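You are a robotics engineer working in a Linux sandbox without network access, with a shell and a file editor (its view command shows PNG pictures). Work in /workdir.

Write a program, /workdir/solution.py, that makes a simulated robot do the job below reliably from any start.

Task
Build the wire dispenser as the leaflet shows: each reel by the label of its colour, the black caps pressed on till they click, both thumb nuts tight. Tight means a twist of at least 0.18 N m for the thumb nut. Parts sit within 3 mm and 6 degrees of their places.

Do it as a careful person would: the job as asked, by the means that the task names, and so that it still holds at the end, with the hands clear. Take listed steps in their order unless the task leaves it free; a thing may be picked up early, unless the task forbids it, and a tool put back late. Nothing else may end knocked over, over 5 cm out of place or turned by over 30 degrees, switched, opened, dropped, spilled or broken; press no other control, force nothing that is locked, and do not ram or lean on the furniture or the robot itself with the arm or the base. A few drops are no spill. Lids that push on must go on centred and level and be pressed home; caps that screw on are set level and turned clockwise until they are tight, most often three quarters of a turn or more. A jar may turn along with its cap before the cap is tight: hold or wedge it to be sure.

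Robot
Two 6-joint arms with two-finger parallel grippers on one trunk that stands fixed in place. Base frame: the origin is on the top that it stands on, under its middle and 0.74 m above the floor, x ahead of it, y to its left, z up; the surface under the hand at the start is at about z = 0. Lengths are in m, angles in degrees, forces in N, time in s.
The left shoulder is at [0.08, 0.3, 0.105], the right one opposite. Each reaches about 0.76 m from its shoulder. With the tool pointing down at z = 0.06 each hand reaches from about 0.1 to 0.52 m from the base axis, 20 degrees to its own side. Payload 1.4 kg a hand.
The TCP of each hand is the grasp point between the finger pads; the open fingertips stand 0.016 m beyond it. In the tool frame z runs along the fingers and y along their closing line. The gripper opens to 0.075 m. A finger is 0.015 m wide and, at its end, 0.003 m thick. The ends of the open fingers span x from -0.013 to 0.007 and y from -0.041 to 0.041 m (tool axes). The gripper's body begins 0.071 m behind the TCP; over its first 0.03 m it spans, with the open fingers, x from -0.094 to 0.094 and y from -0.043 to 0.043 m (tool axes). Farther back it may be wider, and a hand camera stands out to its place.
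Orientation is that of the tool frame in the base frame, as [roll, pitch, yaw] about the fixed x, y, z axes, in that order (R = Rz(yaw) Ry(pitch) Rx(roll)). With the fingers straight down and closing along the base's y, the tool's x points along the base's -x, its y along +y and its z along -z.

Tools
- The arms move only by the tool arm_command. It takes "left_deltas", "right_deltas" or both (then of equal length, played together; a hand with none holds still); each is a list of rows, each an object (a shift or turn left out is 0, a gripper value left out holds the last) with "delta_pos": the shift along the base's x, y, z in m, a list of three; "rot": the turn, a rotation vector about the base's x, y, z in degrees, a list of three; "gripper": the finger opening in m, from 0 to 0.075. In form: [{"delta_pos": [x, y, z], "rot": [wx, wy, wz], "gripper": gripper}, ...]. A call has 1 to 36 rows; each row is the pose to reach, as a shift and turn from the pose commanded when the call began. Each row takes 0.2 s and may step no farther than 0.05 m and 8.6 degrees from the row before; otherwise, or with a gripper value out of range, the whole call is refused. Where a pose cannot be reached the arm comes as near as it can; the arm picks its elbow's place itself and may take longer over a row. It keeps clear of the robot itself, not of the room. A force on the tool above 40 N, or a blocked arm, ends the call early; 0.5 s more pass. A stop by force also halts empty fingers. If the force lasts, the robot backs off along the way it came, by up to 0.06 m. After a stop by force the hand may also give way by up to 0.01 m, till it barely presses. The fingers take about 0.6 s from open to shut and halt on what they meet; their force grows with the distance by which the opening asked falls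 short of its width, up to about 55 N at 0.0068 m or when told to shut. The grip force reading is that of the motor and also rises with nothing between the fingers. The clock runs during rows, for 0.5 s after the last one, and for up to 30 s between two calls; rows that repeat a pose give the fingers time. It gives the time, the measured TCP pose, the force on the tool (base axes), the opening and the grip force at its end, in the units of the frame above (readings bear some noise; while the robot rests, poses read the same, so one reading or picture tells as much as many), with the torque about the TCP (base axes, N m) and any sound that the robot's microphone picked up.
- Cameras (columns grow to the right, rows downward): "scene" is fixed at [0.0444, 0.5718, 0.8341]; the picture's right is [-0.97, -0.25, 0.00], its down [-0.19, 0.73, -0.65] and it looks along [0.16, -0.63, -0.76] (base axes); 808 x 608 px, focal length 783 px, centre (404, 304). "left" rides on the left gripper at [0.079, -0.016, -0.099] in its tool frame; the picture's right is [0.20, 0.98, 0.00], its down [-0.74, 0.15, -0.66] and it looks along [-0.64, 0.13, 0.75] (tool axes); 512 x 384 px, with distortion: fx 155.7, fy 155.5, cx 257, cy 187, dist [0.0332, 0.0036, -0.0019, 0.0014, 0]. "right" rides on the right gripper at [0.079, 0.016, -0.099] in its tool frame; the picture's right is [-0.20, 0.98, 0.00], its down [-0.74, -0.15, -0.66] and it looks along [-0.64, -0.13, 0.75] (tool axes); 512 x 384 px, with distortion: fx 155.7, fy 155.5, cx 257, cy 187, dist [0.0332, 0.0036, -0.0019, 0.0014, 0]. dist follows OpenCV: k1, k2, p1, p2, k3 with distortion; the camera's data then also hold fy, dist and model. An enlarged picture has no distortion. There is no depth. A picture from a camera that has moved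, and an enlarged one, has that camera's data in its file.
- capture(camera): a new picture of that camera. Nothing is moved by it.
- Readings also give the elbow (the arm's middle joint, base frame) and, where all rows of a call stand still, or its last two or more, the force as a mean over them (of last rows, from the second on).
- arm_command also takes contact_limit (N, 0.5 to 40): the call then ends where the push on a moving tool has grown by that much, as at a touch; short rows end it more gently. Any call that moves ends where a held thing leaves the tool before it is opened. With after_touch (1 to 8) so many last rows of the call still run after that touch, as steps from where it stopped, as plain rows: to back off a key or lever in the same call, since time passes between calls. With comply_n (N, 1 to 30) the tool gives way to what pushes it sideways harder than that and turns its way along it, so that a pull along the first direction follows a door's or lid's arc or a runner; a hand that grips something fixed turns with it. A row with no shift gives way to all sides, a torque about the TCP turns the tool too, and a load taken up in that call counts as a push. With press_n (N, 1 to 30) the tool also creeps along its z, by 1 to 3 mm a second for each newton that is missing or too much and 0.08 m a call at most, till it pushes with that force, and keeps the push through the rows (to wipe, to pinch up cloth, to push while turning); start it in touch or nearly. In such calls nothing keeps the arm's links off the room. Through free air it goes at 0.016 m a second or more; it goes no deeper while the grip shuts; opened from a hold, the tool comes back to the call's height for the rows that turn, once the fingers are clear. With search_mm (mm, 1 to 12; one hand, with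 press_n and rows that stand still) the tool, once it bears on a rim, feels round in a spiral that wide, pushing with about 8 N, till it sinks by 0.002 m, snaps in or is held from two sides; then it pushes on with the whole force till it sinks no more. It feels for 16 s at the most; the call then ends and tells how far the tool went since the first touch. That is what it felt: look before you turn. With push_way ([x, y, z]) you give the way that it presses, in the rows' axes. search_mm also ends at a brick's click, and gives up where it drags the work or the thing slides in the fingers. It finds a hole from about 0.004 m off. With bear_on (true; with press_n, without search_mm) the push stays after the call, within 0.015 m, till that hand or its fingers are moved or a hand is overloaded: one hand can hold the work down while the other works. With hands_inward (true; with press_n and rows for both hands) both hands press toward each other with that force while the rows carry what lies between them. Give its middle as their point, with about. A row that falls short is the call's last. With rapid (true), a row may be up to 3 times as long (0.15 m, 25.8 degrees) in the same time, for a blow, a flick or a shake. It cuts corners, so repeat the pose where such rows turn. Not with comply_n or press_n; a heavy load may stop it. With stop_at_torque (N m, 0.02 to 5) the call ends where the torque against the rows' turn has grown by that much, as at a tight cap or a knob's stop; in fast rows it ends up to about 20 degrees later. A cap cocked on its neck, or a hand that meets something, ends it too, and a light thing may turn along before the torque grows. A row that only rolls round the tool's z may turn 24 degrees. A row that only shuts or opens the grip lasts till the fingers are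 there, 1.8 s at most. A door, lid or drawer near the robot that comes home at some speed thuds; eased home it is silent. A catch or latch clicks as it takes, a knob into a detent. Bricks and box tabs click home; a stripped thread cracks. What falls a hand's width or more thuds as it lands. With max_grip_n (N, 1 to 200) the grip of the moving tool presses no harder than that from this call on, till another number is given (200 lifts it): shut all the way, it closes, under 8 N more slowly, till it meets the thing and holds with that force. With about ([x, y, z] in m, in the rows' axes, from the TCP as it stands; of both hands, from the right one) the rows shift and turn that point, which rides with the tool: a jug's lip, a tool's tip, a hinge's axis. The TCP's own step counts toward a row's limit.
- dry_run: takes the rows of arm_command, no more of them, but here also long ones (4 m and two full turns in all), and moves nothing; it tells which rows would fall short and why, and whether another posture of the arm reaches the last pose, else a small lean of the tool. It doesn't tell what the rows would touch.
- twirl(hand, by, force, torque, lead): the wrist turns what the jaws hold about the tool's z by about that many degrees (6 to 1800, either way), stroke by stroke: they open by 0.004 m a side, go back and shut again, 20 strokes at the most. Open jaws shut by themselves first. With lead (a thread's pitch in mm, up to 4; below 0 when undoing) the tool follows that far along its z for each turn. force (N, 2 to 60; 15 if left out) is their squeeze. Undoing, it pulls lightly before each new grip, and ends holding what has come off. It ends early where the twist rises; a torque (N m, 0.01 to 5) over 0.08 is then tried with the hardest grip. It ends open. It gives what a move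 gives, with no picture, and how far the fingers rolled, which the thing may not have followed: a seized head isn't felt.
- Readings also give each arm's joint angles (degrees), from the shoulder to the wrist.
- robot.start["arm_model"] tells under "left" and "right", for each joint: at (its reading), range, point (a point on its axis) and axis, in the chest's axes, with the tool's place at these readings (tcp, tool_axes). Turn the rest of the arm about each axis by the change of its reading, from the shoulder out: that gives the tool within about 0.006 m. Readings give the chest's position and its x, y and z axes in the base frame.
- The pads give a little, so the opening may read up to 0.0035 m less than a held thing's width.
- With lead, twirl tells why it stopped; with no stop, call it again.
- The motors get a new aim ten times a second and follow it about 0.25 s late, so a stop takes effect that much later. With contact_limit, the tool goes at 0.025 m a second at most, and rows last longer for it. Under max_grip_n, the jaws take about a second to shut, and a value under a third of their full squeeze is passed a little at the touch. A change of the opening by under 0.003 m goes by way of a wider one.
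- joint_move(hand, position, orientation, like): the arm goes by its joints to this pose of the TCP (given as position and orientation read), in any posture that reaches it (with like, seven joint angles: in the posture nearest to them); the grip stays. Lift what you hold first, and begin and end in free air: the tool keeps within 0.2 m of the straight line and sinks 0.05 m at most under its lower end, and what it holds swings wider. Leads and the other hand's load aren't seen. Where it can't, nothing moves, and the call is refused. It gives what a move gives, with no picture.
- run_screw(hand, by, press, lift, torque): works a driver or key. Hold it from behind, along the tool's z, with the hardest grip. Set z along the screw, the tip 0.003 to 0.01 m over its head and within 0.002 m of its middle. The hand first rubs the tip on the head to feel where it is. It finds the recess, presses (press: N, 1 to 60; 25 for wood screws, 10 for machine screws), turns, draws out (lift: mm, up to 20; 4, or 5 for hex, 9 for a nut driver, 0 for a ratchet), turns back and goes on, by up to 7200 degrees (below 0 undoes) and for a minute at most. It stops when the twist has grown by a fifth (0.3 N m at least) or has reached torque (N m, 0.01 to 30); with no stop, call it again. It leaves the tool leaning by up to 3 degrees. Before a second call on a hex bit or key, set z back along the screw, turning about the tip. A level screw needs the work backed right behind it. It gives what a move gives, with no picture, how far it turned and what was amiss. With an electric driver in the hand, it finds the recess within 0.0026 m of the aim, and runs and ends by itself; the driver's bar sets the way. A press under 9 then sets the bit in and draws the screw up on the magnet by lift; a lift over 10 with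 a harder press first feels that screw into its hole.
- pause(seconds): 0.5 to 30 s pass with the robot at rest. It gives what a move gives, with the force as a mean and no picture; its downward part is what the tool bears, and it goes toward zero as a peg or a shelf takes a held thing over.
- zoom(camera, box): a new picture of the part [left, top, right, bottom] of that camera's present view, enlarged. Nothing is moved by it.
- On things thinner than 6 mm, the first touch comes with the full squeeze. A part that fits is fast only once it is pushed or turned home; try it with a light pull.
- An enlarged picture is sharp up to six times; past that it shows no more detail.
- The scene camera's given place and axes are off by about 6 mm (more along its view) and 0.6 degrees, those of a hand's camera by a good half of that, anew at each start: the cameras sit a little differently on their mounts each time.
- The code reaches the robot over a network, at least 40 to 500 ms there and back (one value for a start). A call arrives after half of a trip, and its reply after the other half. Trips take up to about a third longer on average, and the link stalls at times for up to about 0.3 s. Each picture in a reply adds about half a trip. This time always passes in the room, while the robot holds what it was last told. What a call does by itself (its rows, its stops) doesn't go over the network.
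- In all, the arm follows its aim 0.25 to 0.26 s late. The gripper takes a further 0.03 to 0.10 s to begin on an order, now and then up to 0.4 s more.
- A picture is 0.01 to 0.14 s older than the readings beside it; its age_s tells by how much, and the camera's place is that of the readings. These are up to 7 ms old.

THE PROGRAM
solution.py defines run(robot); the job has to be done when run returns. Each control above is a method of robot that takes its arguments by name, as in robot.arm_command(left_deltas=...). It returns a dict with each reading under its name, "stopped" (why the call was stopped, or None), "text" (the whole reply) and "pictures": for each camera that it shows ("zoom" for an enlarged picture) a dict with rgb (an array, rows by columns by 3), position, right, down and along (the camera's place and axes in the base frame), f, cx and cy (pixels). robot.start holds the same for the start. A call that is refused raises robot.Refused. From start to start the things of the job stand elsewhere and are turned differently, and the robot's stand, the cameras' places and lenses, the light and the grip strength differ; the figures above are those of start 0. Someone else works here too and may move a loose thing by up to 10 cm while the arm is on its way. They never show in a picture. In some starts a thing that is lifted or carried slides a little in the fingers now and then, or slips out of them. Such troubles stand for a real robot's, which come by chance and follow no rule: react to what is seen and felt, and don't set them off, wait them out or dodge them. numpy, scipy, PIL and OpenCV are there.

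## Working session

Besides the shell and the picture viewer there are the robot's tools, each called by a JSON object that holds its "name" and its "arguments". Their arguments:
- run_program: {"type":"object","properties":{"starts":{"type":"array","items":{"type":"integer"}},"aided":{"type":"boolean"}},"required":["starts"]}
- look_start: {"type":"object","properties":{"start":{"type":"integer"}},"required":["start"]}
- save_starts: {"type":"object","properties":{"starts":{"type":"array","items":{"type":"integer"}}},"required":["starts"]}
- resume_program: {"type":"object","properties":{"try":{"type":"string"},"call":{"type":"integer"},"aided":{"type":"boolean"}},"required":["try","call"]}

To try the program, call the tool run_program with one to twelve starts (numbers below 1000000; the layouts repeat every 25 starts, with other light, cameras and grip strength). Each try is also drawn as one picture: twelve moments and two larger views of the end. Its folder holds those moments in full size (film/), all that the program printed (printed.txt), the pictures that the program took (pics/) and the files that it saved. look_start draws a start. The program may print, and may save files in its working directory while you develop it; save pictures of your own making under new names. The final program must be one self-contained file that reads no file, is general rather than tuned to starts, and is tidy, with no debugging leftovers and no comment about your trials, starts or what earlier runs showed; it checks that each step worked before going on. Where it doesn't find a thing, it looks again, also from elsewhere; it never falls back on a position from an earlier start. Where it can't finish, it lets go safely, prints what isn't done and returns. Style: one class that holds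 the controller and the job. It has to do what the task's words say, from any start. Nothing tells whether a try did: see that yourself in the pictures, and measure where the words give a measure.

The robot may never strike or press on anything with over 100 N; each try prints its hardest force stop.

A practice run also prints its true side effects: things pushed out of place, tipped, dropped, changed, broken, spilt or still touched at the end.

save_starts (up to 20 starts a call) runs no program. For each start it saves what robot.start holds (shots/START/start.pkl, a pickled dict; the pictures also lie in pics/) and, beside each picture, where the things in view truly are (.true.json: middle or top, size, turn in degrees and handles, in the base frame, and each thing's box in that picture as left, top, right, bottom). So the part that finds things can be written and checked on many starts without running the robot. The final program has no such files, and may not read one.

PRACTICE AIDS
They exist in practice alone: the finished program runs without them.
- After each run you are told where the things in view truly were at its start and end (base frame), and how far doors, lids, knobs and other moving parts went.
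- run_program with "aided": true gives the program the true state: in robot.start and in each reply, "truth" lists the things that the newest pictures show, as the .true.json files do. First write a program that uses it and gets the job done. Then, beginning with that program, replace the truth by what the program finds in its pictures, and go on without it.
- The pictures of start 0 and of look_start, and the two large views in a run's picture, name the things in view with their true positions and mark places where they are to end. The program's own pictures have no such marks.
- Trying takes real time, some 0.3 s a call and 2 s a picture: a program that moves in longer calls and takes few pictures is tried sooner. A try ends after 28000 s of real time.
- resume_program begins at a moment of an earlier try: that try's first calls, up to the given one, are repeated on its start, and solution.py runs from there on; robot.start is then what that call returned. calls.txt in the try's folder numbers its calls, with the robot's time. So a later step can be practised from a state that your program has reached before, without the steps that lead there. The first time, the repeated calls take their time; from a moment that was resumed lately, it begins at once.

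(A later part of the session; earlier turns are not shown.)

{"name": "run_program", "arguments": {"starts": [25,26,27,28,29,30,32,33]}}

```text
start 25: the program ran to its end; ended at 713 s after 278 calls; force stops 0; side effects: none; picture: runs/014_start25/film.png
truly, at the start (base frame, m): felt washer middle [0.466, 0.155, 0.004], turned -157.0 degrees; blue wire reel middle [0.267, 0.217, 0.015], turned 129.0 degrees; nylon roller middle [0.388, -0.392, 0.007], turned -22.0 degrees; felt washer middle [0.218, -0.037, 0.004], turned 135.0 degrees; green wire reel middle [0.56, 0.213, 0.015], turned 170.0 degrees; nylon roller middle [0.22, -0.183, 0.007], turned 6.0 degrees; felt washer middle [0.112, 0.179, 0.004], turned 54.0 degrees; red wire reel middle [0.132, -0.039, 0.015], turned -136.0 degrees; nylon roller middle [0.478, -0.222, 0.007], turned 95.0 degrees; roller guard middle [0.47, -0.335, 0.015], turned -90.0 degrees; spindle cap middle [0.232, -0.297, 0.008], turned -21.0 degrees; spindle cap middle [0.388, -0.24, 0.008], turned -2.0 degrees; spindle cap middle [0.401, -0.31, 0.008], turned 95.0 degrees; thumb nut middle [0.352, -0.328, 0.007], turned -94.0 degrees; thumb nut middle [0.332, -0.376, 0.007], turned 35.0 degrees; yellow jig peg middle [0.405, 0.391, 0.027], turned 90.0 degrees
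truly, at the end (base frame, m): felt washer middle [0.424, -0.08, 0.022], turned 139.0 degrees; blue wire reel middle [0.267, 0.217, 0.015], turned 129.0 degrees; nylon roller middle [0.388, -0.392, 0.007], turned -22.0 degrees; felt washer middle [0.423, 0.004, 0.022], turned 162.0 degrees; green wire reel middle [0.56, 0.213, 0.015], turned 170.0 degrees; nylon roller middle [0.22, -0.183, 0.007], turned 6.0 degrees; felt washer middle [0.112, 0.179, 0.004], turned 54.0 degrees; red wire reel middle [0.132, -0.039, 0.015], turned -136.0 degrees; nylon roller middle [0.478, -0.222, 0.007], turned 95.0 degrees; roller guard middle [0.47, -0.335, 0.015], turned -90.0 degrees; spindle cap middle [0.232, -0.297, 0.008], turned -21.0 degrees; spindle cap middle [0.388, -0.24, 0.008], turned -2.0 degrees; spindle cap middle [0.401, -0.31, 0.008], turned 95.0 degrees; thumb nut middle [0.352, -0.328, 0.007], turned -94.0 degrees; thumb nut middle [0.332, -0.376, 0.007], turned 35.0 degrees; teal t-shirt middle [0.212, -0.739, 0.022]
ylon roller: 1.00@0.214,-0.188 1.00@0.380,-0.399 0.96@0.473,-0.228 0.59@0.529,0.054 0.59@0.524,-0.137 0.58@0.523,-0.194 0.56@0.519,-0.345 0.55@0.528,0.007 
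   guard: 0.91@0.462,-0.341 
   thumb nut: 1.00@0.325,-0.381 0.98@0.346,-0.334
[174] pick felt washer [0.109 0.175 0.   ] right 129 30 0.52 direct
[178] loose felt washer 0.17 [101.7 188.    0.4] [-1.3  0.   0.4] -0.0
[232] survey 
   felt washer: 0.60@0.109,0.175 
   blue reel: 0.99@0.264,0.212 
   green reel: 1.00@0.558,0.206 
   red reel: 0.88@0.127,-0.043 
   black cap: 1.00@0.225,-0.301 1.00@0.381,-0.245 1.00@0.395,-0.315 
   nylon roller: 1.00@0.214,-0.188 1.00@0.380,-0.399 0.96@0.473,-0.228 0.59@0.529,0.054 0.58@0.524,-0.137 0.58@0.523,-0.194 0.56@0.519,-0.345 
   guard: 0.92@0.462,-0.341 
   thumb nut: 1.00@0.325,-0.381 0.98@0.346,-0.334
[232] pick felt washer [0.109 0.175 0.   ] right 129 30 0.52 direct
[236] loose felt washer 0.23 [103.2 190.4   0.2] [0.2 1.4 0.2] 0.0
[269] pick felt washer [ 0.526 -0.341  0.   ] right 10 30 3.08 direct
[272] loose felt washer 0.07 [ 522.6 -338.8   -0.1] [-0.4  0.9 -0.1] 0.0
Stopped: no loose felt washer was found.
Not fitted: felt washer, blue reel, green reel, red reel, black cap, black cap, black cap, nylon roller, nylon roller, nylon roller, guard, thumb nut, thumb nut.
cpu 128
................................................................................................................................................................................................................................................................................................................................................................................................................................................................................................................................................................................................................................................................................................................................................................................................................................................................................................................................................................................................................................................................................................................................................................................................................................................

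start 26: the program ran to its end; ended at 99 s after 61 calls; force stops 0; side effects: none; picture: runs/014_start26/film.png
truly, at the start (base frame, m): felt washer middle [0.166, 0.007, 0.004], turned 32.0 degrees; blue wire reel middle [0.226, 0.425, 0.015], turned 106.0 degrees; nylon roller middle [0.211, -0.256, 0.007], turned 108.0 degrees; felt washer middle [0.212, -0.075, 0.004], turned -156.0 degrees; green wire reel middle [0.367, 0.333, 0.015], turned -65.0 degrees; nylon roller middle [0.4, -0.156, 0.007], turned 106.0 degrees; felt washer middle [0.249, 0.295, 0.004], turned -178.0 degrees; red wire reel middle [0.213, 0.144, 0.015], turned -50.0 degrees; nylon roller middle [0.216, -0.14, 0.007], turned 178.0 degrees; roller guard middle [0.502, -0.273, 0.015], turned -100.0 degrees; spindle cap middle [0.266, -0.195, 0.008], turned -68.0 degrees; spindle cap middle [0.298, -0.143, 0.008], turned 16.0 degrees; spindle cap middle [0.423, -0.21, 0.008], turned -64.0 degrees; thumb nut middle [0.226, -0.338, 0.007], turned 121.0 degrees; thumb nut middle [0.428, -0.284, 0.007], turned 56.0 degrees; wooden rest middle [0.502, -0.273, 0.006], turned -100.0 degrees
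truly, at the end (base frame, m): felt washer middle [0.166, 0.007, 0.004], turned 32.0 degrees; blue wire reel middle [0.226, 0.425, 0.015], turned 106.0 degrees; nylon roller middle [0.211, -0.256, 0.007], turned 108.0 degrees; felt washer middle [0.212, -0.075, 0.004], turned -156.0 degrees; green wire reel middle [0.367, 0.333, 0.015], turned -65.0 degrees; nylon roller middle [0.4, -0.156, 0.007], turned 106.0 degrees; felt washer middle [0.249, 0.295, 0.004], turned -178.0 degrees; red wire reel middle [0.213, 0.144, 0.015], turned -50.0 degrees; nylon roller middle [0.216, -0.14, 0.007], turned 178.0 degrees; roller guard middle [0.502, -0.273, 0.015], turned -100.0 degrees; spindle cap middle [0.266, -0.195, 0.008], turned -68.0 degrees; spindle cap middle [0.298, -0.143, 0.008], turned 16.0 degrees; spindle cap middle [0.423, -0.21, 0.008], turned -64.0 degrees; thumb nut middle [0.226, -0.338, 0.007], turned 121.0 degrees; thumb nut middle [0.428, -0.284, 0.007], turned 56.0 degrees; teal t-shirt middle [0.212, -0.639, 0.022]
7 0.51 2.41 4.87 1.16] [-0.  0.  0.] [-0.   -0.01 -0.  ]
[29] sight right 258 110 [0.28 0.41 0.42 2.36 2.79 1.78] [-0. -0.  0.] [ 0. -0.  0.]
[29] calibrated right [ 0.36  0.66  0.77  1.59 -1.83 -1.52] [-2.4 -0.3 -0.5  0.2 -6.1  1.7] [-0.3 -0.2 -0.1] [0.3623 0.0267 0.0181] 0.6157003114751982
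[34] sight left 241 97 [0.38 0.41 0.52 3.45 4.1  1.91] [ 0. -0.  0.] [ 0.    0.01 -0.  ]
[38] sight left 240 78 [0.49 0.25 0.36 2.82 5.33 1.27] [ 0.  0. -0.] [-0.01  0.03 -0.01]
[42] sight left 245 93 [0.3  0.41 0.35 2.71 3.24 2.18] [-0.  0. -0.] [-0.   -0.01 -0.  ]
[46] sight left 259 97 [0.3  0.28 0.34 2.46 3.13 1.89] [-0.  0. -0.] [-0.01 -0.02  0.  ]
[50] sight left 182 47 [0.79 0.54 1.77 4.58 6.41 3.65] [-0.   0.   0.1] [ 0.    0.01 -0.  ]
[54] sight left 237 93 [0.33 0.5  0.6  2.35 3.17 2.1 ] [-0. -0. -0.] [ 0.01 -0.01  0.01]
[58] sight left 251 89 [0.41 0.24 0.51 2.18 3.89 1.09] [-0. -0. -0.] [ 0.   -0.01 -0.  ]
[59] calibrated left [ 2.21  0.16  0.04 -3.43  0.73  0.95] [ 8.1  2.5 -6.6 -2.1  3.8 -0.6] False [0.3794 0.0094 0.0182] -2.313666857053693
Stopped: the left arm could not be calibrated.
Not fitted: felt washer, felt washer, felt washer, blue reel, green reel, red reel, black cap, black cap, black cap, nylon roller, nylon roller, nylon roller, guard, thumb nut, thumb nut.
cpu 8
................................................................................................................................................................................................................................................................................................................................................................................................................................................................................................................................................................................................................................................................................................................................................................................................................................................................................................................................................................................................................................................................................................................................................................................................................................................

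start 27: the program ran to its end; ended at 57 s after 33 calls; force stops 0; side effects: none; picture: runs/014_start27/film.png
truly, at the start (base frame, m): felt washer middle [0.214, -0.197, 0.004], turned 105.0 degrees; blue wire reel middle [0.409, 0.012, 0.015], turned -102.0 degrees; nylon roller middle [0.199, -0.651, 0.007], turned 176.0 degrees; felt washer middle [0.383, -0.08, 0.004], turned -126.0 degrees; green wire reel middle [0.55, 0.014, 0.015], turned -66.0 degrees; nylon roller middle [0.494, -0.258, 0.007], turned 36.0 degrees; felt washer middle [0.3, -0.038, 0.004], turned 43.0 degrees; red wire reel middle [0.15, -0.019, 0.015], turned -15.0 degrees; nylon roller middle [0.338, -0.556, 0.007], turned 54.0 degrees; roller guard middle [0.461, -0.579, 0.015], turned -63.0 degrees; spindle cap middle [0.175, -0.318, 0.008], turned 172.0 degrees; spindle cap middle [0.253, -0.424, 0.008], turned 39.0 degrees; spindle cap middle [0.329, -0.463, 0.008], turned 135.0 degrees; thumb nut middle [0.138, -0.52, 0.007], turned 20.0 degrees; thumb nut middle [0.341, -0.632, 0.007], turned 160.0 degrees; red jig peg middle [0.405, 0.239, 0.027], turned 90.0 degrees
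truly, at the end (base frame, m): felt washer middle [0.214, -0.197, 0.004], turned 105.0 degrees; blue wire reel middle [0.409, 0.012, 0.015], turned -102.0 degrees; nylon roller middle [0.199, -0.651, 0.007], turned 176.0 degrees; felt washer middle [0.383, -0.08, 0.004], turned -126.0 degrees; green wire reel middle [0.55, 0.014, 0.015], turned -66.0 degrees; nylon roller middle [0.494, -0.258, 0.007], turned 36.0 degrees; felt washer middle [0.3, -0.038, 0.004], turned 43.0 degrees; red wire reel middle [0.15, -0.019, 0.015], turned -15.0 degrees; nylon roller middle [0.338, -0.556, 0.007], turned 54.0 degrees; roller guard middle [0.461, -0.579, 0.015], turned -63.0 degrees; spindle cap middle [0.175, -0.318, 0.008], turned 172.0 degrees; spindle cap middle [0.253, -0.424, 0.008], turned 39.0 degrees; spindle cap middle [0.329, -0.463, 0.008], turned 135.0 degrees; thumb nut middle [0.341, -0.632, 0.007], turned 160.0 degrees; teal t-shirt middle [0.212, -0.939, 0.022]; peg holder middle [0.355, 0.605, 0.011], turned -90.0 degrees
[4] base scene ('blue', 'green', 'red') 259 [ 0.37892441 -0.2616349   0.0246441 ] -0.060981595178527075
[7] sight right 243 83 [0.39 0.48 0.35 3.33 3.98 2.32] [-0. -0. -0.] [ 0.02 -0.01  0.01]
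[11] sight right 230 106 [0.35 0.24 0.41 2.38 3.86 1.37] [0. 0. 0.] [0.   0.01 0.  ]
[15] sight right 238 92 [0.32 0.26 0.37 2.79 3.58 1.44] [-0.  0.  0.] [-0.01 -0.01 -0.  ]
[19] sight right 268 106 [0.28 0.34 0.21 2.58 2.84 1.91] [-0.  0. -0.] [-0.   -0.01 -0.  ]
[23] sight right 223 77 [0.4  0.47 0.35 3.42 4.2  2.13] [ 0.  0. -0.] [0. 0. 0.]
[27] sight right 252 90 [0.39 0.27 0.55 2.42 4.37 1.3 ] [-0.  0. -0.] [-0.   -0.01 -0.  ]
[31] sight right 254 92 [0.37 0.29 0.59 2.12 3.84 1.26] [0. 0. 0.] [0. 0. 0.]
[32] calibrated right [ 0.56 -0.05  1.22  0.56  1.38  0.9 ] [ 5.1  2.  -6.4 -1.  -6.4  0.3] False [ 0.3681 -0.2797  0.018 ] 0.6024195961308336
Stopped: the right arm could not be calibrated.
Not fitted: felt washer, felt washer, felt washer, blue reel, green reel, red reel, black cap, black cap, black cap, nylon roller, nylon roller, nylon roller, guard, thumb nut, thumb nut.
cpu 5
................................................................................................................................................................................................................................................................................................................................................................................................................................................................................................................................................................................................................................................................................................................................................................................................................................................................................................................................................................................................................................................................................................................................................................................................................................................

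start 28: the program ran to its end; ended at 2118 s after 961 calls; force stops 0; side effects: none; picture: runs/014_start28/film.png
truly, at the start (base frame, m): felt washer middle [0.143, -0.088, 0.004], turned 113.0 degrees; blue wire reel middle [0.285, 0.055, 0.015], turned 6.0 degrees; nylon roller middle [0.324, -0.42, 0.007], turned 177.0 degrees; felt washer middle [0.214, -0.206, 0.004], turned -142.0 degrees; green wire reel middle [0.444, 0.109, 0.015], turned 55.0 degrees; nylon roller middle [0.211, -0.151, 0.007], turned 4.0 degrees; felt washer middle [0.22, 0.126, 0.004], turned -18.0 degrees; red wire reel middle [0.095, 0.116, 0.015], turned -27.0 degrees; nylon roller middle [0.26, -0.048, 0.007], turned 150.0 degrees; roller guard middle [0.505, -0.451, 0.015], turned -62.0 degrees; spindle cap middle [0.211, -0.31, 0.008], turned 153.0 degrees; spindle cap middle [0.275, -0.363, 0.008], turned 135.0 degrees; spindle cap middle [0.411, -0.373, 0.008], turned 30.0 degrees; thumb nut middle [0.266, -0.439, 0.007], turned 156.0 degrees; thumb nut middle [0.29, -0.505, 0.007], turned 50.0 degrees; yellow jig peg middle [0.405, 0.291, 0.027], turned 90.0 degrees
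truly, at the end (base frame, m): blue wire reel middle [0.423, -0.094, 0.041], turned 4.0 degrees; nylon roller middle [0.311, -0.151, 0.025], turned -66.0 degrees; felt washer middle [0.423, -0.264, 0.022], turned -153.0 degrees; green wire reel middle [0.423, -0.179, 0.041], turned 70.0 degrees; nylon roller middle [0.335, -0.18, 0.025], turned -12.0 degrees; felt washer middle [0.423, -0.094, 0.022], turned -44.0 degrees; red wire reel middle [0.423, -0.265, 0.041], turned -119.0 degrees; nylon roller middle [0.311, -0.209, 0.025], turned 164.0 degrees; roller guard middle [0.323, -0.18, 0.036], turned 90.0 degrees; spindle cap middle [0.423, -0.265, 0.065], turned -167.0 degrees; spindle cap middle [0.423, -0.095, 0.065], turned -148.0 degrees; spindle cap middle [0.423, -0.18, 0.065], turned 74.0 degrees; thumb nut middle [0.323, -0.118, 0.046], turned -74.0 degrees; thumb nut middle [0.325, -0.23, 0.048], turned -179.0 degrees; teal t-shirt middle [0.212, -0.839, 0.022]
] seated thumb nut 0.26 [-0.  -0.  -0.8] [ 0.  0. -0.]
[820] sight right 184 55 [0.39 0.26 0.49 3.54 6.34 1.67] [-1.5 -0.7 -0. ] [ 0.08  0.12 -0.  ]
[821] seated thumb nut 0.27 [ 0.  -0.   7.5] [ 0.1  0.  -0. ]
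[821] LOST thumb nut
[838] survey 
   felt washer:  
   blue reel:  
   green reel:  
   red reel:  
   black cap:  
   nylon roller: 0.58@0.517,-0.104 0.56@0.521,0.036 0.56@0.512,-0.317 0.56@0.523,0.082 0.56@0.516,-0.166 
   guard:  
   thumb nut: 0.70@0.330,-0.235
[853] survey 
   felt washer:  
   blue reel:  
   green reel:  
   red reel:  
   black cap:  
   nylon roller: 0.58@0.517,-0.104 0.58@0.521,0.034 0.56@0.512,-0.317 0.56@0.523,0.082 0.56@0.516,-0.165 
   guard:  
   thumb nut: 0.71@0.330,-0.235
[853] pick thumb nut [ 0.33  -0.235  0.018] right 59 6 2.62 direct
[856] loose thumb nut 0.4 [ 332.1 -219.8   18.3] [ 0.1 -0.8  0.3] -0.0
[913] survey 
   felt washer:  
   blue reel:  
   green reel:  
   red reel:  
   black cap:  
   nylon roller: 0.58@0.517,-0.104 0.57@0.521,0.037 0.56@0.512,-0.317 0.56@0.523,0.082 0.56@0.516,-0.165 
   guard:  
   thumb nut: 
[924] pick thumb nut [ 0.33  -0.226  0.018] right 60 6 2.63 direct
[927] loose thumb nut 0.51 [ 334.1 -222.5   17.8] [ 1.7 -1.3 -0.2] 0.0
Stopped: no loose thumb nut was found.
Not fitted: thumb nut.
cpu 262
................................................................................................................................................................................................................................................................................................................................................................................................................................................................................................................................................................................................................................................................................................................................................................................................................................................................................................................................................................................................................................................................................................................................................................................................................................................

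start 29: the program ran to its end; ended at 3414 s after 1414 calls; force stops 0; side effects: none; picture: runs/014_start29/film.png
truly, at the start (base frame, m): felt washer middle [0.231, -0.029, 0.004], turned -73.0 degrees; blue wire reel middle [0.375, 0.04, 0.015], turned -28.0 degrees; nylon roller middle [0.148, -0.323, 0.007], turned -148.0 degrees; felt washer middle [0.213, 0.109, 0.004], turned -13.0 degrees; green wire reel middle [0.416, 0.199, 0.015], turned 52.0 degrees; nylon roller middle [0.257, -0.129, 0.007], turned -154.0 degrees; felt washer middle [0.229, -0.215, 0.004], turned 150.0 degrees; red wire reel middle [0.143, -0.047, 0.015], turned -80.0 degrees; nylon roller middle [0.132, -0.393, 0.007], turned -59.0 degrees; roller guard middle [0.467, -0.426, 0.015], turned -85.0 degrees; spindle cap middle [0.262, -0.355, 0.008], turned -159.0 degrees; spindle cap middle [0.313, -0.389, 0.008], turned 76.0 degrees; spindle cap middle [0.394, -0.347, 0.008], turned 76.0 degrees; thumb nut middle [0.285, -0.524, 0.007], turned 45.0 degrees; thumb nut middle [0.38, -0.517, 0.007], turned -117.0 degrees; yellow jig peg middle [0.405, 0.291, 0.027], turned 90.0 degrees
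truly, at the end (base frame, m): blue wire reel middle [0.423, -0.095, 0.041], turned -46.0 degrees; nylon roller middle [0.311, -0.209, 0.025], turned -39.0 degrees; green wire reel middle [0.423, -0.18, 0.041], turned -63.0 degrees; red wire reel middle [0.424, -0.265, 0.041], turned -148.0 degrees; nylon roller middle [0.312, -0.151, 0.025], turned 10.0 degrees; roller guard middle [0.322, -0.179, 0.036], turned 90.0 degrees; spindle cap middle [0.423, -0.095, 0.065], turned -100.0 degrees; spindle cap middle [0.423, -0.18, 0.065], turned 145.0 degrees; spindle cap middle [0.423, -0.265, 0.065], turned 89.0 degrees; thumb nut middle [0.323, -0.118, 0.046], turned 109.0 degrees; thumb nut middle [0.38, -0.517, 0.007], turned -117.0 degrees; teal t-shirt middle [0.212, -0.839, 0.022]
lt washer:  
   blue reel:  
   green reel:  
   red reel:  
   black cap:  
   nylon roller: 0.59@0.531,0.058 0.59@0.523,-0.135 0.59@0.515,-0.341 0.58@0.547,0.296 0.56@0.529,0.010 
   guard:  
   thumb nut: 
[1298] survey 
   felt washer:  
   blue reel:  
   green reel:  
   red reel:  
   black cap:  
   nylon roller: 0.59@0.523,-0.135 0.59@0.531,0.058 0.59@0.515,-0.341 0.58@0.547,0.296 0.57@0.529,0.010 
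   guard:  
   thumb nut: 
[1311] pick thumb nut [ 0.328 -0.121  0.018] right 34 6 2.44 direct
[1314] loose thumb nut 0.4 [ 336.6 -116.8   18. ] [0.6 0.2 0. ] 0.0
[1315] loose thumb nut 0.43 [412.9 -98.9  18.2] [0.4 0.1 0.2] -0.0
[1362] survey 
   felt washer:  
   blue reel:  
   green reel:  
   red reel:  
   black cap:  
   nylon roller: 0.60@0.523,-0.135 0.59@0.531,0.058 0.59@0.515,-0.341 0.58@0.547,0.296 0.57@0.529,0.010 
   guard:  
   thumb nut: 
[1375] pick thumb nut [ 0.328 -0.122  0.018] right 64 6 2.46 direct
[1378] loose thumb nut 0.31 [ 330.8 -109.4   18.1] [0.8 1.6 0.1] 0.0
[1379] loose thumb nut 0.56 [ 416.3 -111.2   18.3] [1.3 0.8 0.3] 0.0
[1379] pick thumb nut [ 0.416 -0.111  0.018] right -47 12 4.73 direct
[1382] loose thumb nut 0.33 [ 315.1 -138.3   17.9] [-1.3  1.4 -0.1] 0.0
Stopped: no loose thumb nut was found.
Not fitted: thumb nut, thumb nut.
cpu 519
................................................................................................................................................................................................................................................................................................................................................................................................................................................................................................................................................................................................................................................................................................................................................................................................................................................................................................................................................................................................................................................................................................................................................................................................................................................

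start 30: the program ran to its end; ended at 1946 s after 880 calls; force stops 2, the hardest at 40 N; side effects: none; picture: runs/014_start30/film.png
truly, at the start (base frame, m): felt washer middle [0.228, 0.034, 0.004], turned -153.0 degrees; blue wire reel middle [0.412, 0.037, 0.015], turned 72.0 degrees; nylon roller middle [0.306, -0.531, 0.007], turned 41.0 degrees; felt washer middle [0.241, -0.038, 0.004], turned 96.0 degrees; green wire reel middle [0.538, 0.127, 0.015], turned -156.0 degrees; nylon roller middle [0.183, -0.323, 0.007], turned -82.0 degrees; felt washer middle [0.206, -0.215, 0.004], turned 144.0 degrees; red wire reel middle [0.146, 0.033, 0.015], turned 38.0 degrees; nylon roller middle [0.192, -0.382, 0.007], turned -116.0 degrees; roller guard middle [0.463, -0.444, 0.015], turned -99.0 degrees; spindle cap middle [0.225, -0.317, 0.008], turned 96.0 degrees; spindle cap middle [0.25, -0.363, 0.008], turned 122.0 degrees; spindle cap middle [0.351, -0.367, 0.008], turned -90.0 degrees; thumb nut middle [0.311, -0.451, 0.007], turned 10.0 degrees; thumb nut middle [0.404, -0.53, 0.007], turned 98.0 degrees; yellow jig peg middle [0.405, 0.291, 0.027], turned 90.0 degrees
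truly, at the end (base frame, m): blue wire reel middle [0.423, -0.095, 0.041], turned 76.0 degrees; nylon roller middle [0.335, -0.18, 0.025], turned 113.0 degrees; green wire reel middle [0.424, -0.18, 0.041], turned 114.0 degrees; nylon roller middle [0.312, -0.209, 0.025], turned -16.0 degrees; red wire reel middle [0.422, -0.265, 0.041], turned -35.0 degrees; nylon roller middle [0.311, -0.151, 0.025], turned 44.0 degrees; roller guard middle [0.324, -0.18, 0.036], turned -90.0 degrees; spindle cap middle [0.423, -0.265, 0.065], turned 139.0 degrees; spindle cap middle [0.423, -0.095, 0.065], turned -170.0 degrees; spindle cap middle [0.423, -0.18, 0.065], turned -42.0 degrees; thumb nut middle [0.323, -0.118, 0.046], turned 142.0 degrees; thumb nut middle [0.323, -0.242, 0.046], turned -154.0 degrees; teal t-shirt middle [0.212, -0.839, 0.022]
1] [-0.7, -1.5, 2.9] 0.0241
[846]     settle [-2.9 -0.4  2.3]
[847]     settle [ 0.  -0.1 -0.3]
[849]   stroke 101 [-2.1  1.8  3.5] [0.03, 0.16, 0.07] [2.8, 0.0, 5.1] 0.0242
[852]     settle [-3.6 -0.8  1.1]
[853]     settle [ 0.8 -0.3  0.1]
[855]   stroke 101 [-1.9  1.   3.9] [0.04, -0.25, 0.04] [-0.8, 0.8, 2.5] 0.0241
[858]     settle [-2.7 -0.8  1.7]
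[859]     settle [-0.1  0.5 -0.4]
[861]   stroke 101 [-2.   1.4  3.6] [0.01, -0.14, 0.1] [1.4, 0.0, 4.2] 0.0239
[864]     settle [-2.3 -0.5  2.1]
[865]     settle [-0.2 -0.6 -0.1]
  #867 t=1919.9 arm_command: stopped in row 8 (right hand): | stopped in row 8 (right hand): the torque grew by the amount asked; the commanded pose is now the measured one
[867]   stroke -121 [-1.3 -3.   4.3] [0.03, 0.08, -0.15] [1.0, 1.0, 2.1] 0.0239
[870]     settle [-2.3  0.1  1.4]
[871]     settle [-0.6 -0.2  0.1]
  #873 t=1931.8 arm_command: stopped in row 3 (right hand): | stopped in row 3 (right hand): the torque grew by the amount asked; the commanded pose is now the measured one
[873]   stroke -86 [-0.3 -2.9  4.7] [0.0, -0.05, -0.32] [2.1, 2.0, 2.5] 0.0239
[877] sight right 156 54 [0.35 0.25 0.47 3.54 6.2  1.69] [-1.7  0.6 -0.2] [ 0.05  0.08 -0.06]
[878] seated thumb nut 0.73 [-0.2 -0.  -1.5] [-0. -0. -0.]
The wire dispenser is built.
cpu 180
................................................................................................................................................................................................................................................................................................................................................................................................................................................................................................................................................................................................................................................................................................................................................................................................................................................................................................................................................................................................................................................................................................................................................................................................................................................

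start 32: the program ran to its end; ended at 1320 s after 669 calls; force stops 0; side effects: none; picture: runs/014_start32/film.png
truly, at the start (base frame, m): felt washer middle [0.191, -0.225, 0.004], turned 109.0 degrees; blue wire reel middle [0.372, 0.11, 0.015], turned 57.0 degrees; nylon roller middle [0.152, -0.346, 0.007], turned -174.0 degrees; felt washer middle [0.176, -0.107, 0.004], turned 60.0 degrees; green wire reel middle [0.632, 0.131, 0.015], turned -122.0 degrees; nylon roller middle [0.235, -0.52, 0.007], turned -159.0 degrees; felt washer middle [0.418, 0.005, 0.004], turned -138.0 degrees; red wire reel middle [0.23, 0.157, 0.015], turned 32.0 degrees; nylon roller middle [0.372, -0.52, 0.007], turned -55.0 degrees; roller guard middle [0.464, -0.426, 0.015], turned -97.0 degrees; spindle cap middle [0.269, -0.359, 0.008], turned 101.0 degrees; spindle cap middle [0.383, -0.407, 0.008], turned 54.0 degrees; spindle cap middle [0.371, -0.351, 0.008], turned -117.0 degrees; thumb nut middle [0.292, -0.445, 0.007], turned 42.0 degrees; thumb nut middle [0.38, -0.47, 0.007], turned 158.0 degrees; yellow jig peg middle [0.405, 0.291, 0.027], turned 90.0 degrees
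truly, at the end (base frame, m): felt washer middle [0.422, -0.265, 0.022], turned 114.0 degrees; blue wire reel middle [0.424, -0.095, 0.041], turned 63.0 degrees; nylon roller middle [0.152, -0.346, 0.007], turned -174.0 degrees; felt washer middle [0.424, -0.18, 0.022], turned 31.0 degrees; green wire reel middle [0.617, 0.136, 0.015], turned -122.0 degrees; nylon roller middle [0.235, -0.52, 0.007], turned -159.0 degrees; red wire reel middle [0.23, 0.157, 0.015], turned 32.0 degrees; nylon roller middle [0.372, -0.52, 0.007], turned -55.0 degrees; roller guard middle [0.464, -0.426, 0.015], turned -97.0 degrees; spindle cap middle [0.269, -0.359, 0.008], turned 101.0 degrees; spindle cap middle [0.383, -0.407, 0.008], turned 54.0 degrees; spindle cap middle [0.371, -0.351, 0.008], turned -117.0 degrees; thumb nut middle [0.292, -0.445, 0.007], turned 42.0 degrees; thumb nut middle [0.38, -0.47, 0.007], turned 158.0 degrees; teal t-shirt middle [0.212, -0.839, 0.022]
 [ 0.8 -0.   0.4] [-0.  -0.2 -0. ]
[636] ===== green reel [0.048 0.   ] 1219.5
[636] pick green reel [0.63  0.139 0.   ] left -16 30 1.0 relay
[642] loose green reel 1.0 [632.3 145.6  -3.4] [ 5.4 -1.4 -3.4] 0.0
[644] loose green reel 0.97 [633.6 146.8  -1.8] [1.3 1.2 1.6] -0.0
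[645]     settle [ 3.5 -2.1  5.7]
[646]     settle [-3.5  1.  -6.4]
[646] take -15 30 0.067 [8.9, -3.4, 0.3]
[647] pick green reel [ 0.634  0.147 -0.002] left -45 36 1.16 relay
[650] loose green reel 1.0 [633.1 147.8  -3.6] [ 2.5 -3.  -3.6] 0.0
[652] loose green reel 0.99 [632.9 147.6  -4.2] [-0.2 -0.2 -0.7] 0.0
[653]     settle [-0.1 -0.2  0.2]
[654]     down [-5.2  1.  -1.4]
[654] take -45 36 0.0669 [2.2, -0.2, 6.8]
[655] pick green reel [ 0.633  0.148 -0.004] left -15 30 1.6 relay
[658] loose green reel 0.99 [632.4 145.8  -3.3] [ 5.4 -1.7 -3.3] 0.0
[660] loose green reel 0.98 [633.3 146.1  -1.8] [0.9 0.3 1.6] -0.0
[661]     settle [-0.7  0.3  1.7]
[662]     settle [ 0.9  0.3 -0.1]
[663]     down [-1.4 -0.4 -2.7]
[664] take -15 30 0.0552 [7.3, -0.7, 4.4]
Stopped: there is no room to set the green reel down.
Stopped: there is no room to set the green reel down.
Not fitted: green reel, red reel, black cap, black cap, black cap, nylon roller, nylon roller, nylon roller, guard, thumb nut, thumb nut.
cpu 185
................................................................................................................................................................................................................................................................................................................................................................................................................................................................................................................................................................................................................................................................................................................................................................................................................................................................................................................................................................................................................................................................................................................................................................................................................................................

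start 33: the program ran to its end; ended at 2173 s after 1035 calls; force stops 0; side effects: none; picture: runs/014_start33/film.png
truly, at the start (base frame, m): felt washer middle [0.23, 0.237, 0.004], turned -163.0 degrees; blue wire reel middle [0.346, 0.161, 0.015], turned 137.0 degrees; nylon roller middle [0.214, -0.181, 0.007], turned 136.0 degrees; green wire reel middle [0.488, 0.175, 0.015], turned 22.0 degrees; nylon roller middle [0.199, -0.243, 0.007], turned 178.0 degrees; felt washer middle [0.415, 0.314, 0.004], turned 11.0 degrees; red wire reel middle [0.132, 0.097, 0.015], turned -141.0 degrees; nylon roller middle [0.2, -0.011, 0.007], turned -30.0 degrees; roller guard middle [0.485, -0.352, 0.015], turned -100.0 degrees; spindle cap middle [0.168, -0.291, 0.008], turned 9.0 degrees; spindle cap middle [0.285, -0.238, 0.008], turned -25.0 degrees; spindle cap middle [0.353, -0.285, 0.008], turned 31.0 degrees; thumb nut middle [0.153, -0.39, 0.007], turned 93.0 degrees; thumb nut middle [0.379, -0.333, 0.007], turned 130.0 degrees; yellow jig peg middle [0.405, 0.391, 0.027], turned 90.0 degrees; yellow jig peg middle [0.355, 0.391, 0.027], turned 90.0 degrees
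truly, at the end (base frame, m): felt washer middle [0.422, -0.164, 0.022], turned 145.0 degrees; blue wire reel middle [0.423, 0.004, 0.041], turned 148.0 degrees; nylon roller middle [0.311, -0.051, 0.025], turned -171.0 degrees; felt washer middle [0.423, 0.005, 0.022], turned -47.0 degrees; green wire reel middle [0.423, -0.079, 0.041], turned -9.0 degrees; nylon roller middle [0.311, -0.109, 0.025], turned -126.0 degrees; felt washer middle [0.422, -0.079, 0.022], turned -39.0 degrees; red wire reel middle [0.423, -0.164, 0.041], turned 117.0 degrees; nylon roller middle [0.335, -0.08, 0.025], turned -59.0 degrees; roller guard middle [0.323, -0.08, 0.036], turned -90.0 degrees; spindle cap middle [0.423, -0.165, 0.065], turned 62.0 degrees; spindle cap middle [0.423, -0.08, 0.065], turned -40.0 degrees; spindle cap middle [0.423, 0.005, 0.065], turned 98.0 degrees; thumb nut middle [0.323, -0.142, 0.046], turned -91.0 degrees; thumb nut middle [0.323, -0.018, 0.046], turned -111.0 degrees; teal t-shirt middle [0.212, -0.739, 0.022]
01]     settle [-2.1 -1.9  0.9]
[1002]     settle [-0.6  0.7  0.9]
[1004]   stroke 121 [-0.1  0.2  4.5] [-0.1, -0.01, 0.06] [3.2, 0.9, 5.4] 0.0237
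[1007]     settle [-1.1 -0.2  2.5]
[1008]     settle [-0.9 -0.1 -0.4]
[1010]   stroke 121 [-0.1  0.3  3.3] [-0.08, -0.09, 0.04] [-1.8, -1.4, 0.0] 0.0241
[1013]     settle [-1.5 -2.2  3. ]
[1014]     settle [ 0.1  0.5 -1.5]
[1016]   stroke 121 [-0.2  0.2  2.6] [-0.12, -0.1, 0.12] [-0.1, -0.7, 1.4] 0.0239
[1019]     settle [-3.  -0.4  0.8]
[1020]     settle [ 1.1 -0.3  0.8]
  #1022 t=2147.3 arm_command: stopped in row 6 (right hand): | stopped in row 6 (right hand): the torque grew by the amount asked; the commanded pose is now the measured one
[1022]   stroke -89 [ 1.2 -3.3  5.2] [0.05, 0.09, -0.26] [1.9, 1.8, 1.3] 0.0236
[1025]     settle [-2.3 -0.8  0.9]
[1026]     settle [ 0.   0.8 -1.2]
  #1028 t=2158.8 arm_command: stopped in row 3 (right hand): | stopped in row 3 (right hand): the torque grew by the amount asked; the commanded pose is now the measured one
[1028]   stroke -63 [ 1.3 -1.9  3.5] [0.03, -0.08, -0.28] [0.8, 0.5, 2.5] 0.0245
[1032] sight right 182 20 [ 0.79  0.3   0.5   5.65 13.89  1.93] [-1.2  0.3  0.7] [0.08 0.09 0.08]
[1033] seated thumb nut 0.69 [-0.  -0.1 -1.3] [ 0.1  0.  -0. ]
The wire dispenser is built.
cpu 249
................................................................................................................................................................................................................................................................................................................................................................................................................................................................................................................................................................................................................................................................................................................................................................................................................................................................................................................................................................................................................................................................................................................................................................................................................................................
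```

```bash
cd /workdir
for s in 28 29 30 33; do echo "== $s"; grep -E "=====|seated|LOST|#" runs/014_start$s/printed.txt | grep -v "pick " | cut -c1-150 | sed 's/; the commanded pose.*//' | awk '/=====/{printf "\n%s %s %s t=%s:", $1,$3,$4,$NF; next} /seated/{sub(/.*seated [a-z]+( [a-z]+)? /,""); sub(/\] \[.*/,"]"); printf " S %s", $0; next} {sub(/^ *#/,"#"); sub(/t=[0-9.]+ arm_command: /,""); sub(/stopped in row [0-9]+ \([a-z]+ hand\):? \| /,""); printf " {%s}", $0}'; echo; done
```

```text
== 28
 {#39 None | left hand out of reach, approached as far as the arm can: row 4 (row 4: joint 4 at its end (1 is at the shoulder); sh}
[71] felt washer t=102.3: {#95 None | the right tool went since the first touch: [0.0, 0.0002, -0.0001]} S 0.86 [-0.4  1.3  0.5]
[103] felt washer t=198.7: {#158 None | the right tool went since the first touch: [0.0, 0.0003, 0.0001]} S 0.84 [0.2 0.7 0.2]
[166] felt washer t=333.4: {#208 None | the right tool went since the first touch: [0.0001, 0.0002, 0.0]} S 0.84 [-0.1  0.5  0. ]
[216] blue reel t=422.7: {#251 None | the right tool went since the first touch: [-0.0001, -0.0002, 0.0001]} S 0.94 [0.  0.8 0.6]
[259] green reel t=509.3: S 0.92 [0.4 0.7 0.2]
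[301] red reel t=580.1: {#338 None | the right tool went since the first touch: [0.0001, -0.0001, -0.0004]} S 0.91 [ 0.1 -0.1 -0.2]
[346] black cap t=664.1: {#376 None | heard: snap} S 0.67 [0.1 0.2 0.2]
[381] black cap t=716.6: {#405 None | heard: snap} S 0.7 [-0.1  0.4 -0.2]
[410] black cap t=759.0: {#435 None | heard: snap} S 0.74 [0.1 0.  0.1]
[440] nylon roller t=804.2: {#474 None | the right tool went since the first touch: [0.0001, 0.0005, -0.0001]} S 0.98 [0.2 0.4 0.3]
[482] nylon roller t=877.5: {#530 None | the right tool went since the first touch: [0.0001, 0.0004, -0.0002]} S 0.98 [-0.3  0.4  0.4]
[538] nylon roller t=976.2: {#572 None | the right tool went since the first touch: [0.0001, 0.0003, 0.0001]} S 0.98 [0.2 0.5 0.2]
[580] guard [-0.052 t=1051.0: {#610 None | the right tool went since the first touch: [0.0, 0.0002, -0.0002]} S 0.79 [-0.4 -0.1 -0. ]
[618] thumb nut t=1124.6: {#667 None | the right tool went since the first touch: [-0.0001, -0.0003, -0.0005]} {#671 None | the right tool went since the first touch: [0.0, 0.0004, 0.0]} {#762 stopped in row 11 (right hand): the torque grew by the amount asked} {#768 stopped in row 3 (right hand): the torque grew by the amount asked} S 0.97 [-0.2 -0.1  0.2]
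[773] thumb nut t=1537.5: S 0.26 [-0.  -0.  -0.8] S 0.27 [ 0.  -0.   7.5] {[821] LOST thumb nut}
== 29

[71] felt washer t=95.9: {#102 None | the right tool went since the first touch: [0.0, 0.0, -0.0002]} S 0.83 [ 1.2 -0.2  0.7]
[110] felt washer t=195.3: {#139 None | the right tool went since the first touch: [0.0002, 0.0, 0.0]} S 0.81 [0.4 0.1 0.3]
[147] felt washer t=258.8: {#176 None | the right tool went since the first touch: [0.0003, 0.0, -0.0003]} S 0.83 [ 0.5 -0.1  1. ]
[184] blue reel t=321.3: {#208 None | the right tool went since the first touch: [-0.0003, -0.0005, 0.0002]} S 0.99 [0.5 0.1 1.4]
[216] green reel t=380.2: {#268 None | the right tool went since the first touch: [-0.0002, -0.0002, -0.0001]} S 0.94 [ 0.5  0.4 -0.1]
[276] red reel t=513.1: {#313 None | the right tool went since the first touch: [-0.0003, -0.0001, -0.0002]} S 0.98 [ 0.6 -0.   0.7]
[321] black cap t=590.3: {#359 None | heard: snap} S 0.65 [ 0.4 -0.2  0.2]
[364] black cap t=648.0: {#423 None | heard: snap} S 0.73 [ 0.5 -0.2  0.5]
[428] black cap t=784.8: {#466 None | heard: snap} S 0.83 [ 0.  -0.1  0.4]
[471] nylon roller t=841.2: {#507 None | the right tool went since the first touch: [0.0003, 0.0, -0.0001]} S 0.97 [ 0.4 -0.1  0.7]
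[515] nylon roller t=917.2: S 0.98 [ 1.5 -0.6  1.6]
[548] nylon roller t=972.4: S 0.98 [ 0.1 -0.   1.3]
[576] guard [-0.052 t=1024.6: {#680 None | the right tool went since the first touch: [0.0003, -0.0001, -0.0021]} S 0.88 [1.2 0.1 1.1]
[688] thumb nut t=1363.3: S 0.13 [ 0.1 -0.  -1.5] S 0.17 [-0.   0.  12.9] {[753] LOST thumb nut} S 0.17 [ 0.  -0.  -1.4] S 0.16 [ 0.  -0.  -1.4] {[839] LOST thumb nut} S 0.57 [ 0.1  0.  -2.2] S 0.71 [ 0.3  0.  -3.4] S 0.54 [ 0.1  0.  -2. ] S 0.37 [ 0.1  0.  -0.9] {[1266] LOST thumb nut}
== 30

[71] felt washer t=104.6: {#95 None | the right tool went since the first touch: [0.0001, 0.0002, -0.0002]} S 0.83 [ 0.6 -0.7  0. ]
[103] felt washer t=201.7: {#133 None | the right tool went since the first touch: [0.0002, 0.0, -0.0001]} S 0.84 [0.8 0.7 0.3]
[141] felt washer t=274.4: {#171 None | the right tool went since the first touch: [0.0001, -0.0001, -0.0003]} S 0.83 [0.8 0.2 1. ]
[179] blue reel t=346.3: {#192 None | right hand out of reach, approached as far as the arm can: row 2 (row 2: joint 4 at its end (1 is at the shoulder);} {#194 None | right hand out of reach, approached as far as the arm can: row 1 (row 1: joint 4 at its end (1 is at the shoulder);} {#195 None | right hand out of reach, approached as far as the arm can: row 2 (row 2: joint 4 at its end (1 is at the shoulder);} {#212 None | right hand out of reach, approached as far as the arm can: row 5 (row 5: joint 4 at its end (1 is at the shoulder);} {#213 None | right hand out of reach, approached as far as the arm can: row 3 (row 3: joint 4 at its end (1 is at the shoulder);} {#219 None | right hand out of reach, approached as far as the arm can: row 4 (row 4: joint 4 at its end (1 is at the shoulder);} {#220 None | right hand out of reach, approached as far as the arm can: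 row 2 (row 2: joint 4 at its end (1 is at the shoulder);} {#223 None | right hand out of reach, approached as far as the arm can: row 2 (row 2: joint 4 at its end (1 is at the shoulder);} {#225 None | right hand out of reach, approached as far as the arm can: row 2 (row 2: joint 4 at its end (1 is at the shoulder);} {#226 None | right hand out of reach, approached as far as the arm can: row 2 (row 2: joint 4 at its end (1 is at the shoulder);} {#233 stopped in row 8 (right hand): the force on the tool passed its limit at 40 N (the readin} {#234 stopped in row 2 (right hand): the force on the tool passed its limit at 40 N (the readin} {#244 None | right hand out of reach, approached as far as the arm can: row 1 (row 1: joint 4 at its end (1 is at the shoulder);} {#245 None | right hand out of reach, approached as far as the arm can: row 1 (row 1: joint 4 at its end (1 is at the shoulder);} {#253 None | right hand out of reach, approached as far as the arm can: row 1 (row 1: joint 4 at its end (1 is at the shoulder);} {#254 None | right hand out of reach, approached as far as the arm can: row 2 (row 2: joint 4 at its end (1 is at the shoulder);} {#263 None | right hand out of reach, approached as far as the arm can: row 4 (row 4: joint 4 at its end (1 is at the shoulder);} {#264 None | right hand out of reach, approached as far as the arm can: row 3 (row 3: joint 4 at its end (1 is at the shoulder);} S 0.97 [ 0.7 -0.2 -0.4]
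[298] green reel t=570.8: {#341 the right tool went since the first touch: [-0.0004, 0.0001, -0.0311] | stopped in row 6 } S 0.94 [ 0.8 -0.2  0.3]
[349] red reel t=669.7: {#413 the right tool went since the first touch: [-0.0016, -0.0007, -0.0313] | stopped in row 6} S 0.94 [-0.5  0.1  0.3]
[421] black cap t=858.6: {#446 None | heard: snap} S 0.77 [-0.1 -0.3  0.4]
[451] black cap t=905.3: {#480 None | heard: snap} S 0.65 [ 0.1 -0.1  0.5]
[485] black cap t=954.7: {#489 None | right hand out of reach, approached as far as the arm can: row 3 (row 3: the arm would meet the robot's body; short} {#491 None | right hand out of reach, approached as far as the arm can: row 1 (row 1: the arm would meet the robot's body; short} {#492 None | right hand out of reach, approached as far as the arm can: row 1 (row 1: the arm would meet the robot's body; short} {#493 None | right hand out of reach, approached as far as the arm can: row 1 (row 1: the arm would meet the robot's body; short} {#516 None | heard: snap} S 0.74 [0.1 0.  0.6]
[521] nylon roller t=1006.5: {#543 None | the right tool went since the first touch: [0.0002, 0.0, -0.0002]} S 1.0 [0.4 0.4 0.6]
[551] nylon roller t=1064.4: {#581 None | the right tool went since the first touch: [0.0003, -0.0001, -0.0001]} S 0.98 [ 0.1 -0.4 -0.8]
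[589] nylon roller t=1139.4: {#611 None | the right tool went since the first touch: [0.0003, -0.0002, -0.0001]} S 1.0 [ 0.4 -0.   0.3]
[619] guard [-0.052 t=1199.7: {#649 None | the right tool went since the first touch: [0.0001, 0.0, -0.0002]} S 0.91 [ 0.3 -0.  -0.7]
[657] thumb nut t=1274.5: {#756 stopped in row 5 (right hand): the torque grew by the amount asked} {#762 stopped in row 3 (right hand): the torque grew by the amount asked} S 0.89 [-0.4 -0.2 -0.6]
[767] thumb nut t=1603.3: {#867 stopped in row 8 (right hand): the torque grew by the amount asked} {#873 stopped in row 3 (right hand): the torque grew by the amount asked} S 0.73 [-0.2 -0.  -1.5]
== 33
 {#40 None | left hand out of reach, approached as far as the arm can: row 7 (row 7: joint 4 at its end (1 is at the shoulder); sh}
[72] felt washer t=98.3: {#104 None | the right tool went since the first touch: [0.0002, 0.0003, 0.0001]} S 0.84 [-0.3 -0.6 -1. ]
[112] felt washer t=205.8: {#157 stopped in row 6 (left hand):  | the left tool went since the first touch: [0.001, -0.0002, -0.0389] | stopped in row 6 (l} S 0.85 [-0.1  0.4 -0.4]
[165] felt washer t=295.0: {#210 None | the right tool went since the first touch: [-0.0001, -0.0003, -0.001]} S 0.82 [-0.2  0.4 -0.8]
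[218] blue reel t=399.8: {#256 None | the left tool went since the first touch: [0.001, -0.0003, -0.0006]} S 0.97 [ 0.1 -0.7 -0.8]
[265] green reel t=492.2: S 0.93 [ 0.3  0.8 -0.2]
[317] red reel t=570.1: {#374 None | the right tool went since the first touch: [0.0001, 0.0, -0.0003]} S 0.91 [-0.   0.2 -0.8]
[382] black cap t=722.5: {#404 the right tool went since the first touch: [0.0019, 0.0011, -0.0087] | heard: snap | stop} S 0.55 [ 0.2 -0.1 -0.5] S 0.59 [ 0.1 -0.1 -0.9]
[417] black cap t=770.7: {#449 None | heard: snap} S 0.7 [-0.  -0.1 -0.7]
[454] black cap t=827.9: {#485 stopped in row 11 (right hand): the held thing left the tool} S 0.07 [0.  0.1 1.7] S 0.11 [ 0.  -0.   0.5] {[494] LOST black cap} {#558 None | heard: snap} S 0.78 [-0.  -0.2 -0.7]
[563] nylon roller t=1042.5: {#594 None | the right tool went since the first touch: [0.0001, 0.0003, -0.0005]} S 0.98 [ 0.1 -0.   0.1]
[602] nylon roller t=1112.7: {#659 None | the right tool went since the first touch: [0.0001, 0.0004, -0.0003]} S 0.98 [-0.1 -0.3 -0.1]
[667] nylon roller t=1254.4: {#696 None | the right tool went since the first touch: [0.0001, 0.0005, -0.0004]} S 0.95 [-0.1 -0.3  0.3]
[704] guard [-0.052 t=1321.0: {#769 None | the right tool went since the first touch: [0.0001, 0.0002, -0.0009]} S 0.83 [-0.5  0.  -0.5]
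[777] thumb nut t=1457.2: {#817 None | the right tool went since the first touch: [0.0002, 0.0009, -0.0065]} {#898 stopped in row 6 (right hand): the torque grew by the amount asked} {#904 stopped in row 3 (right hand): the torque grew by the amount asked} S 0.84 [-0.  -0.2 -1. ]
[909] thumb nut t=1819.3: {#1022 stopped in row 6 (right hand): the torque grew by the amount asked} {#1028 stopped in row 3 (right hand): the torque grew by the amount asked} S 0.69 [-0.  -0.1 -1.3]
```

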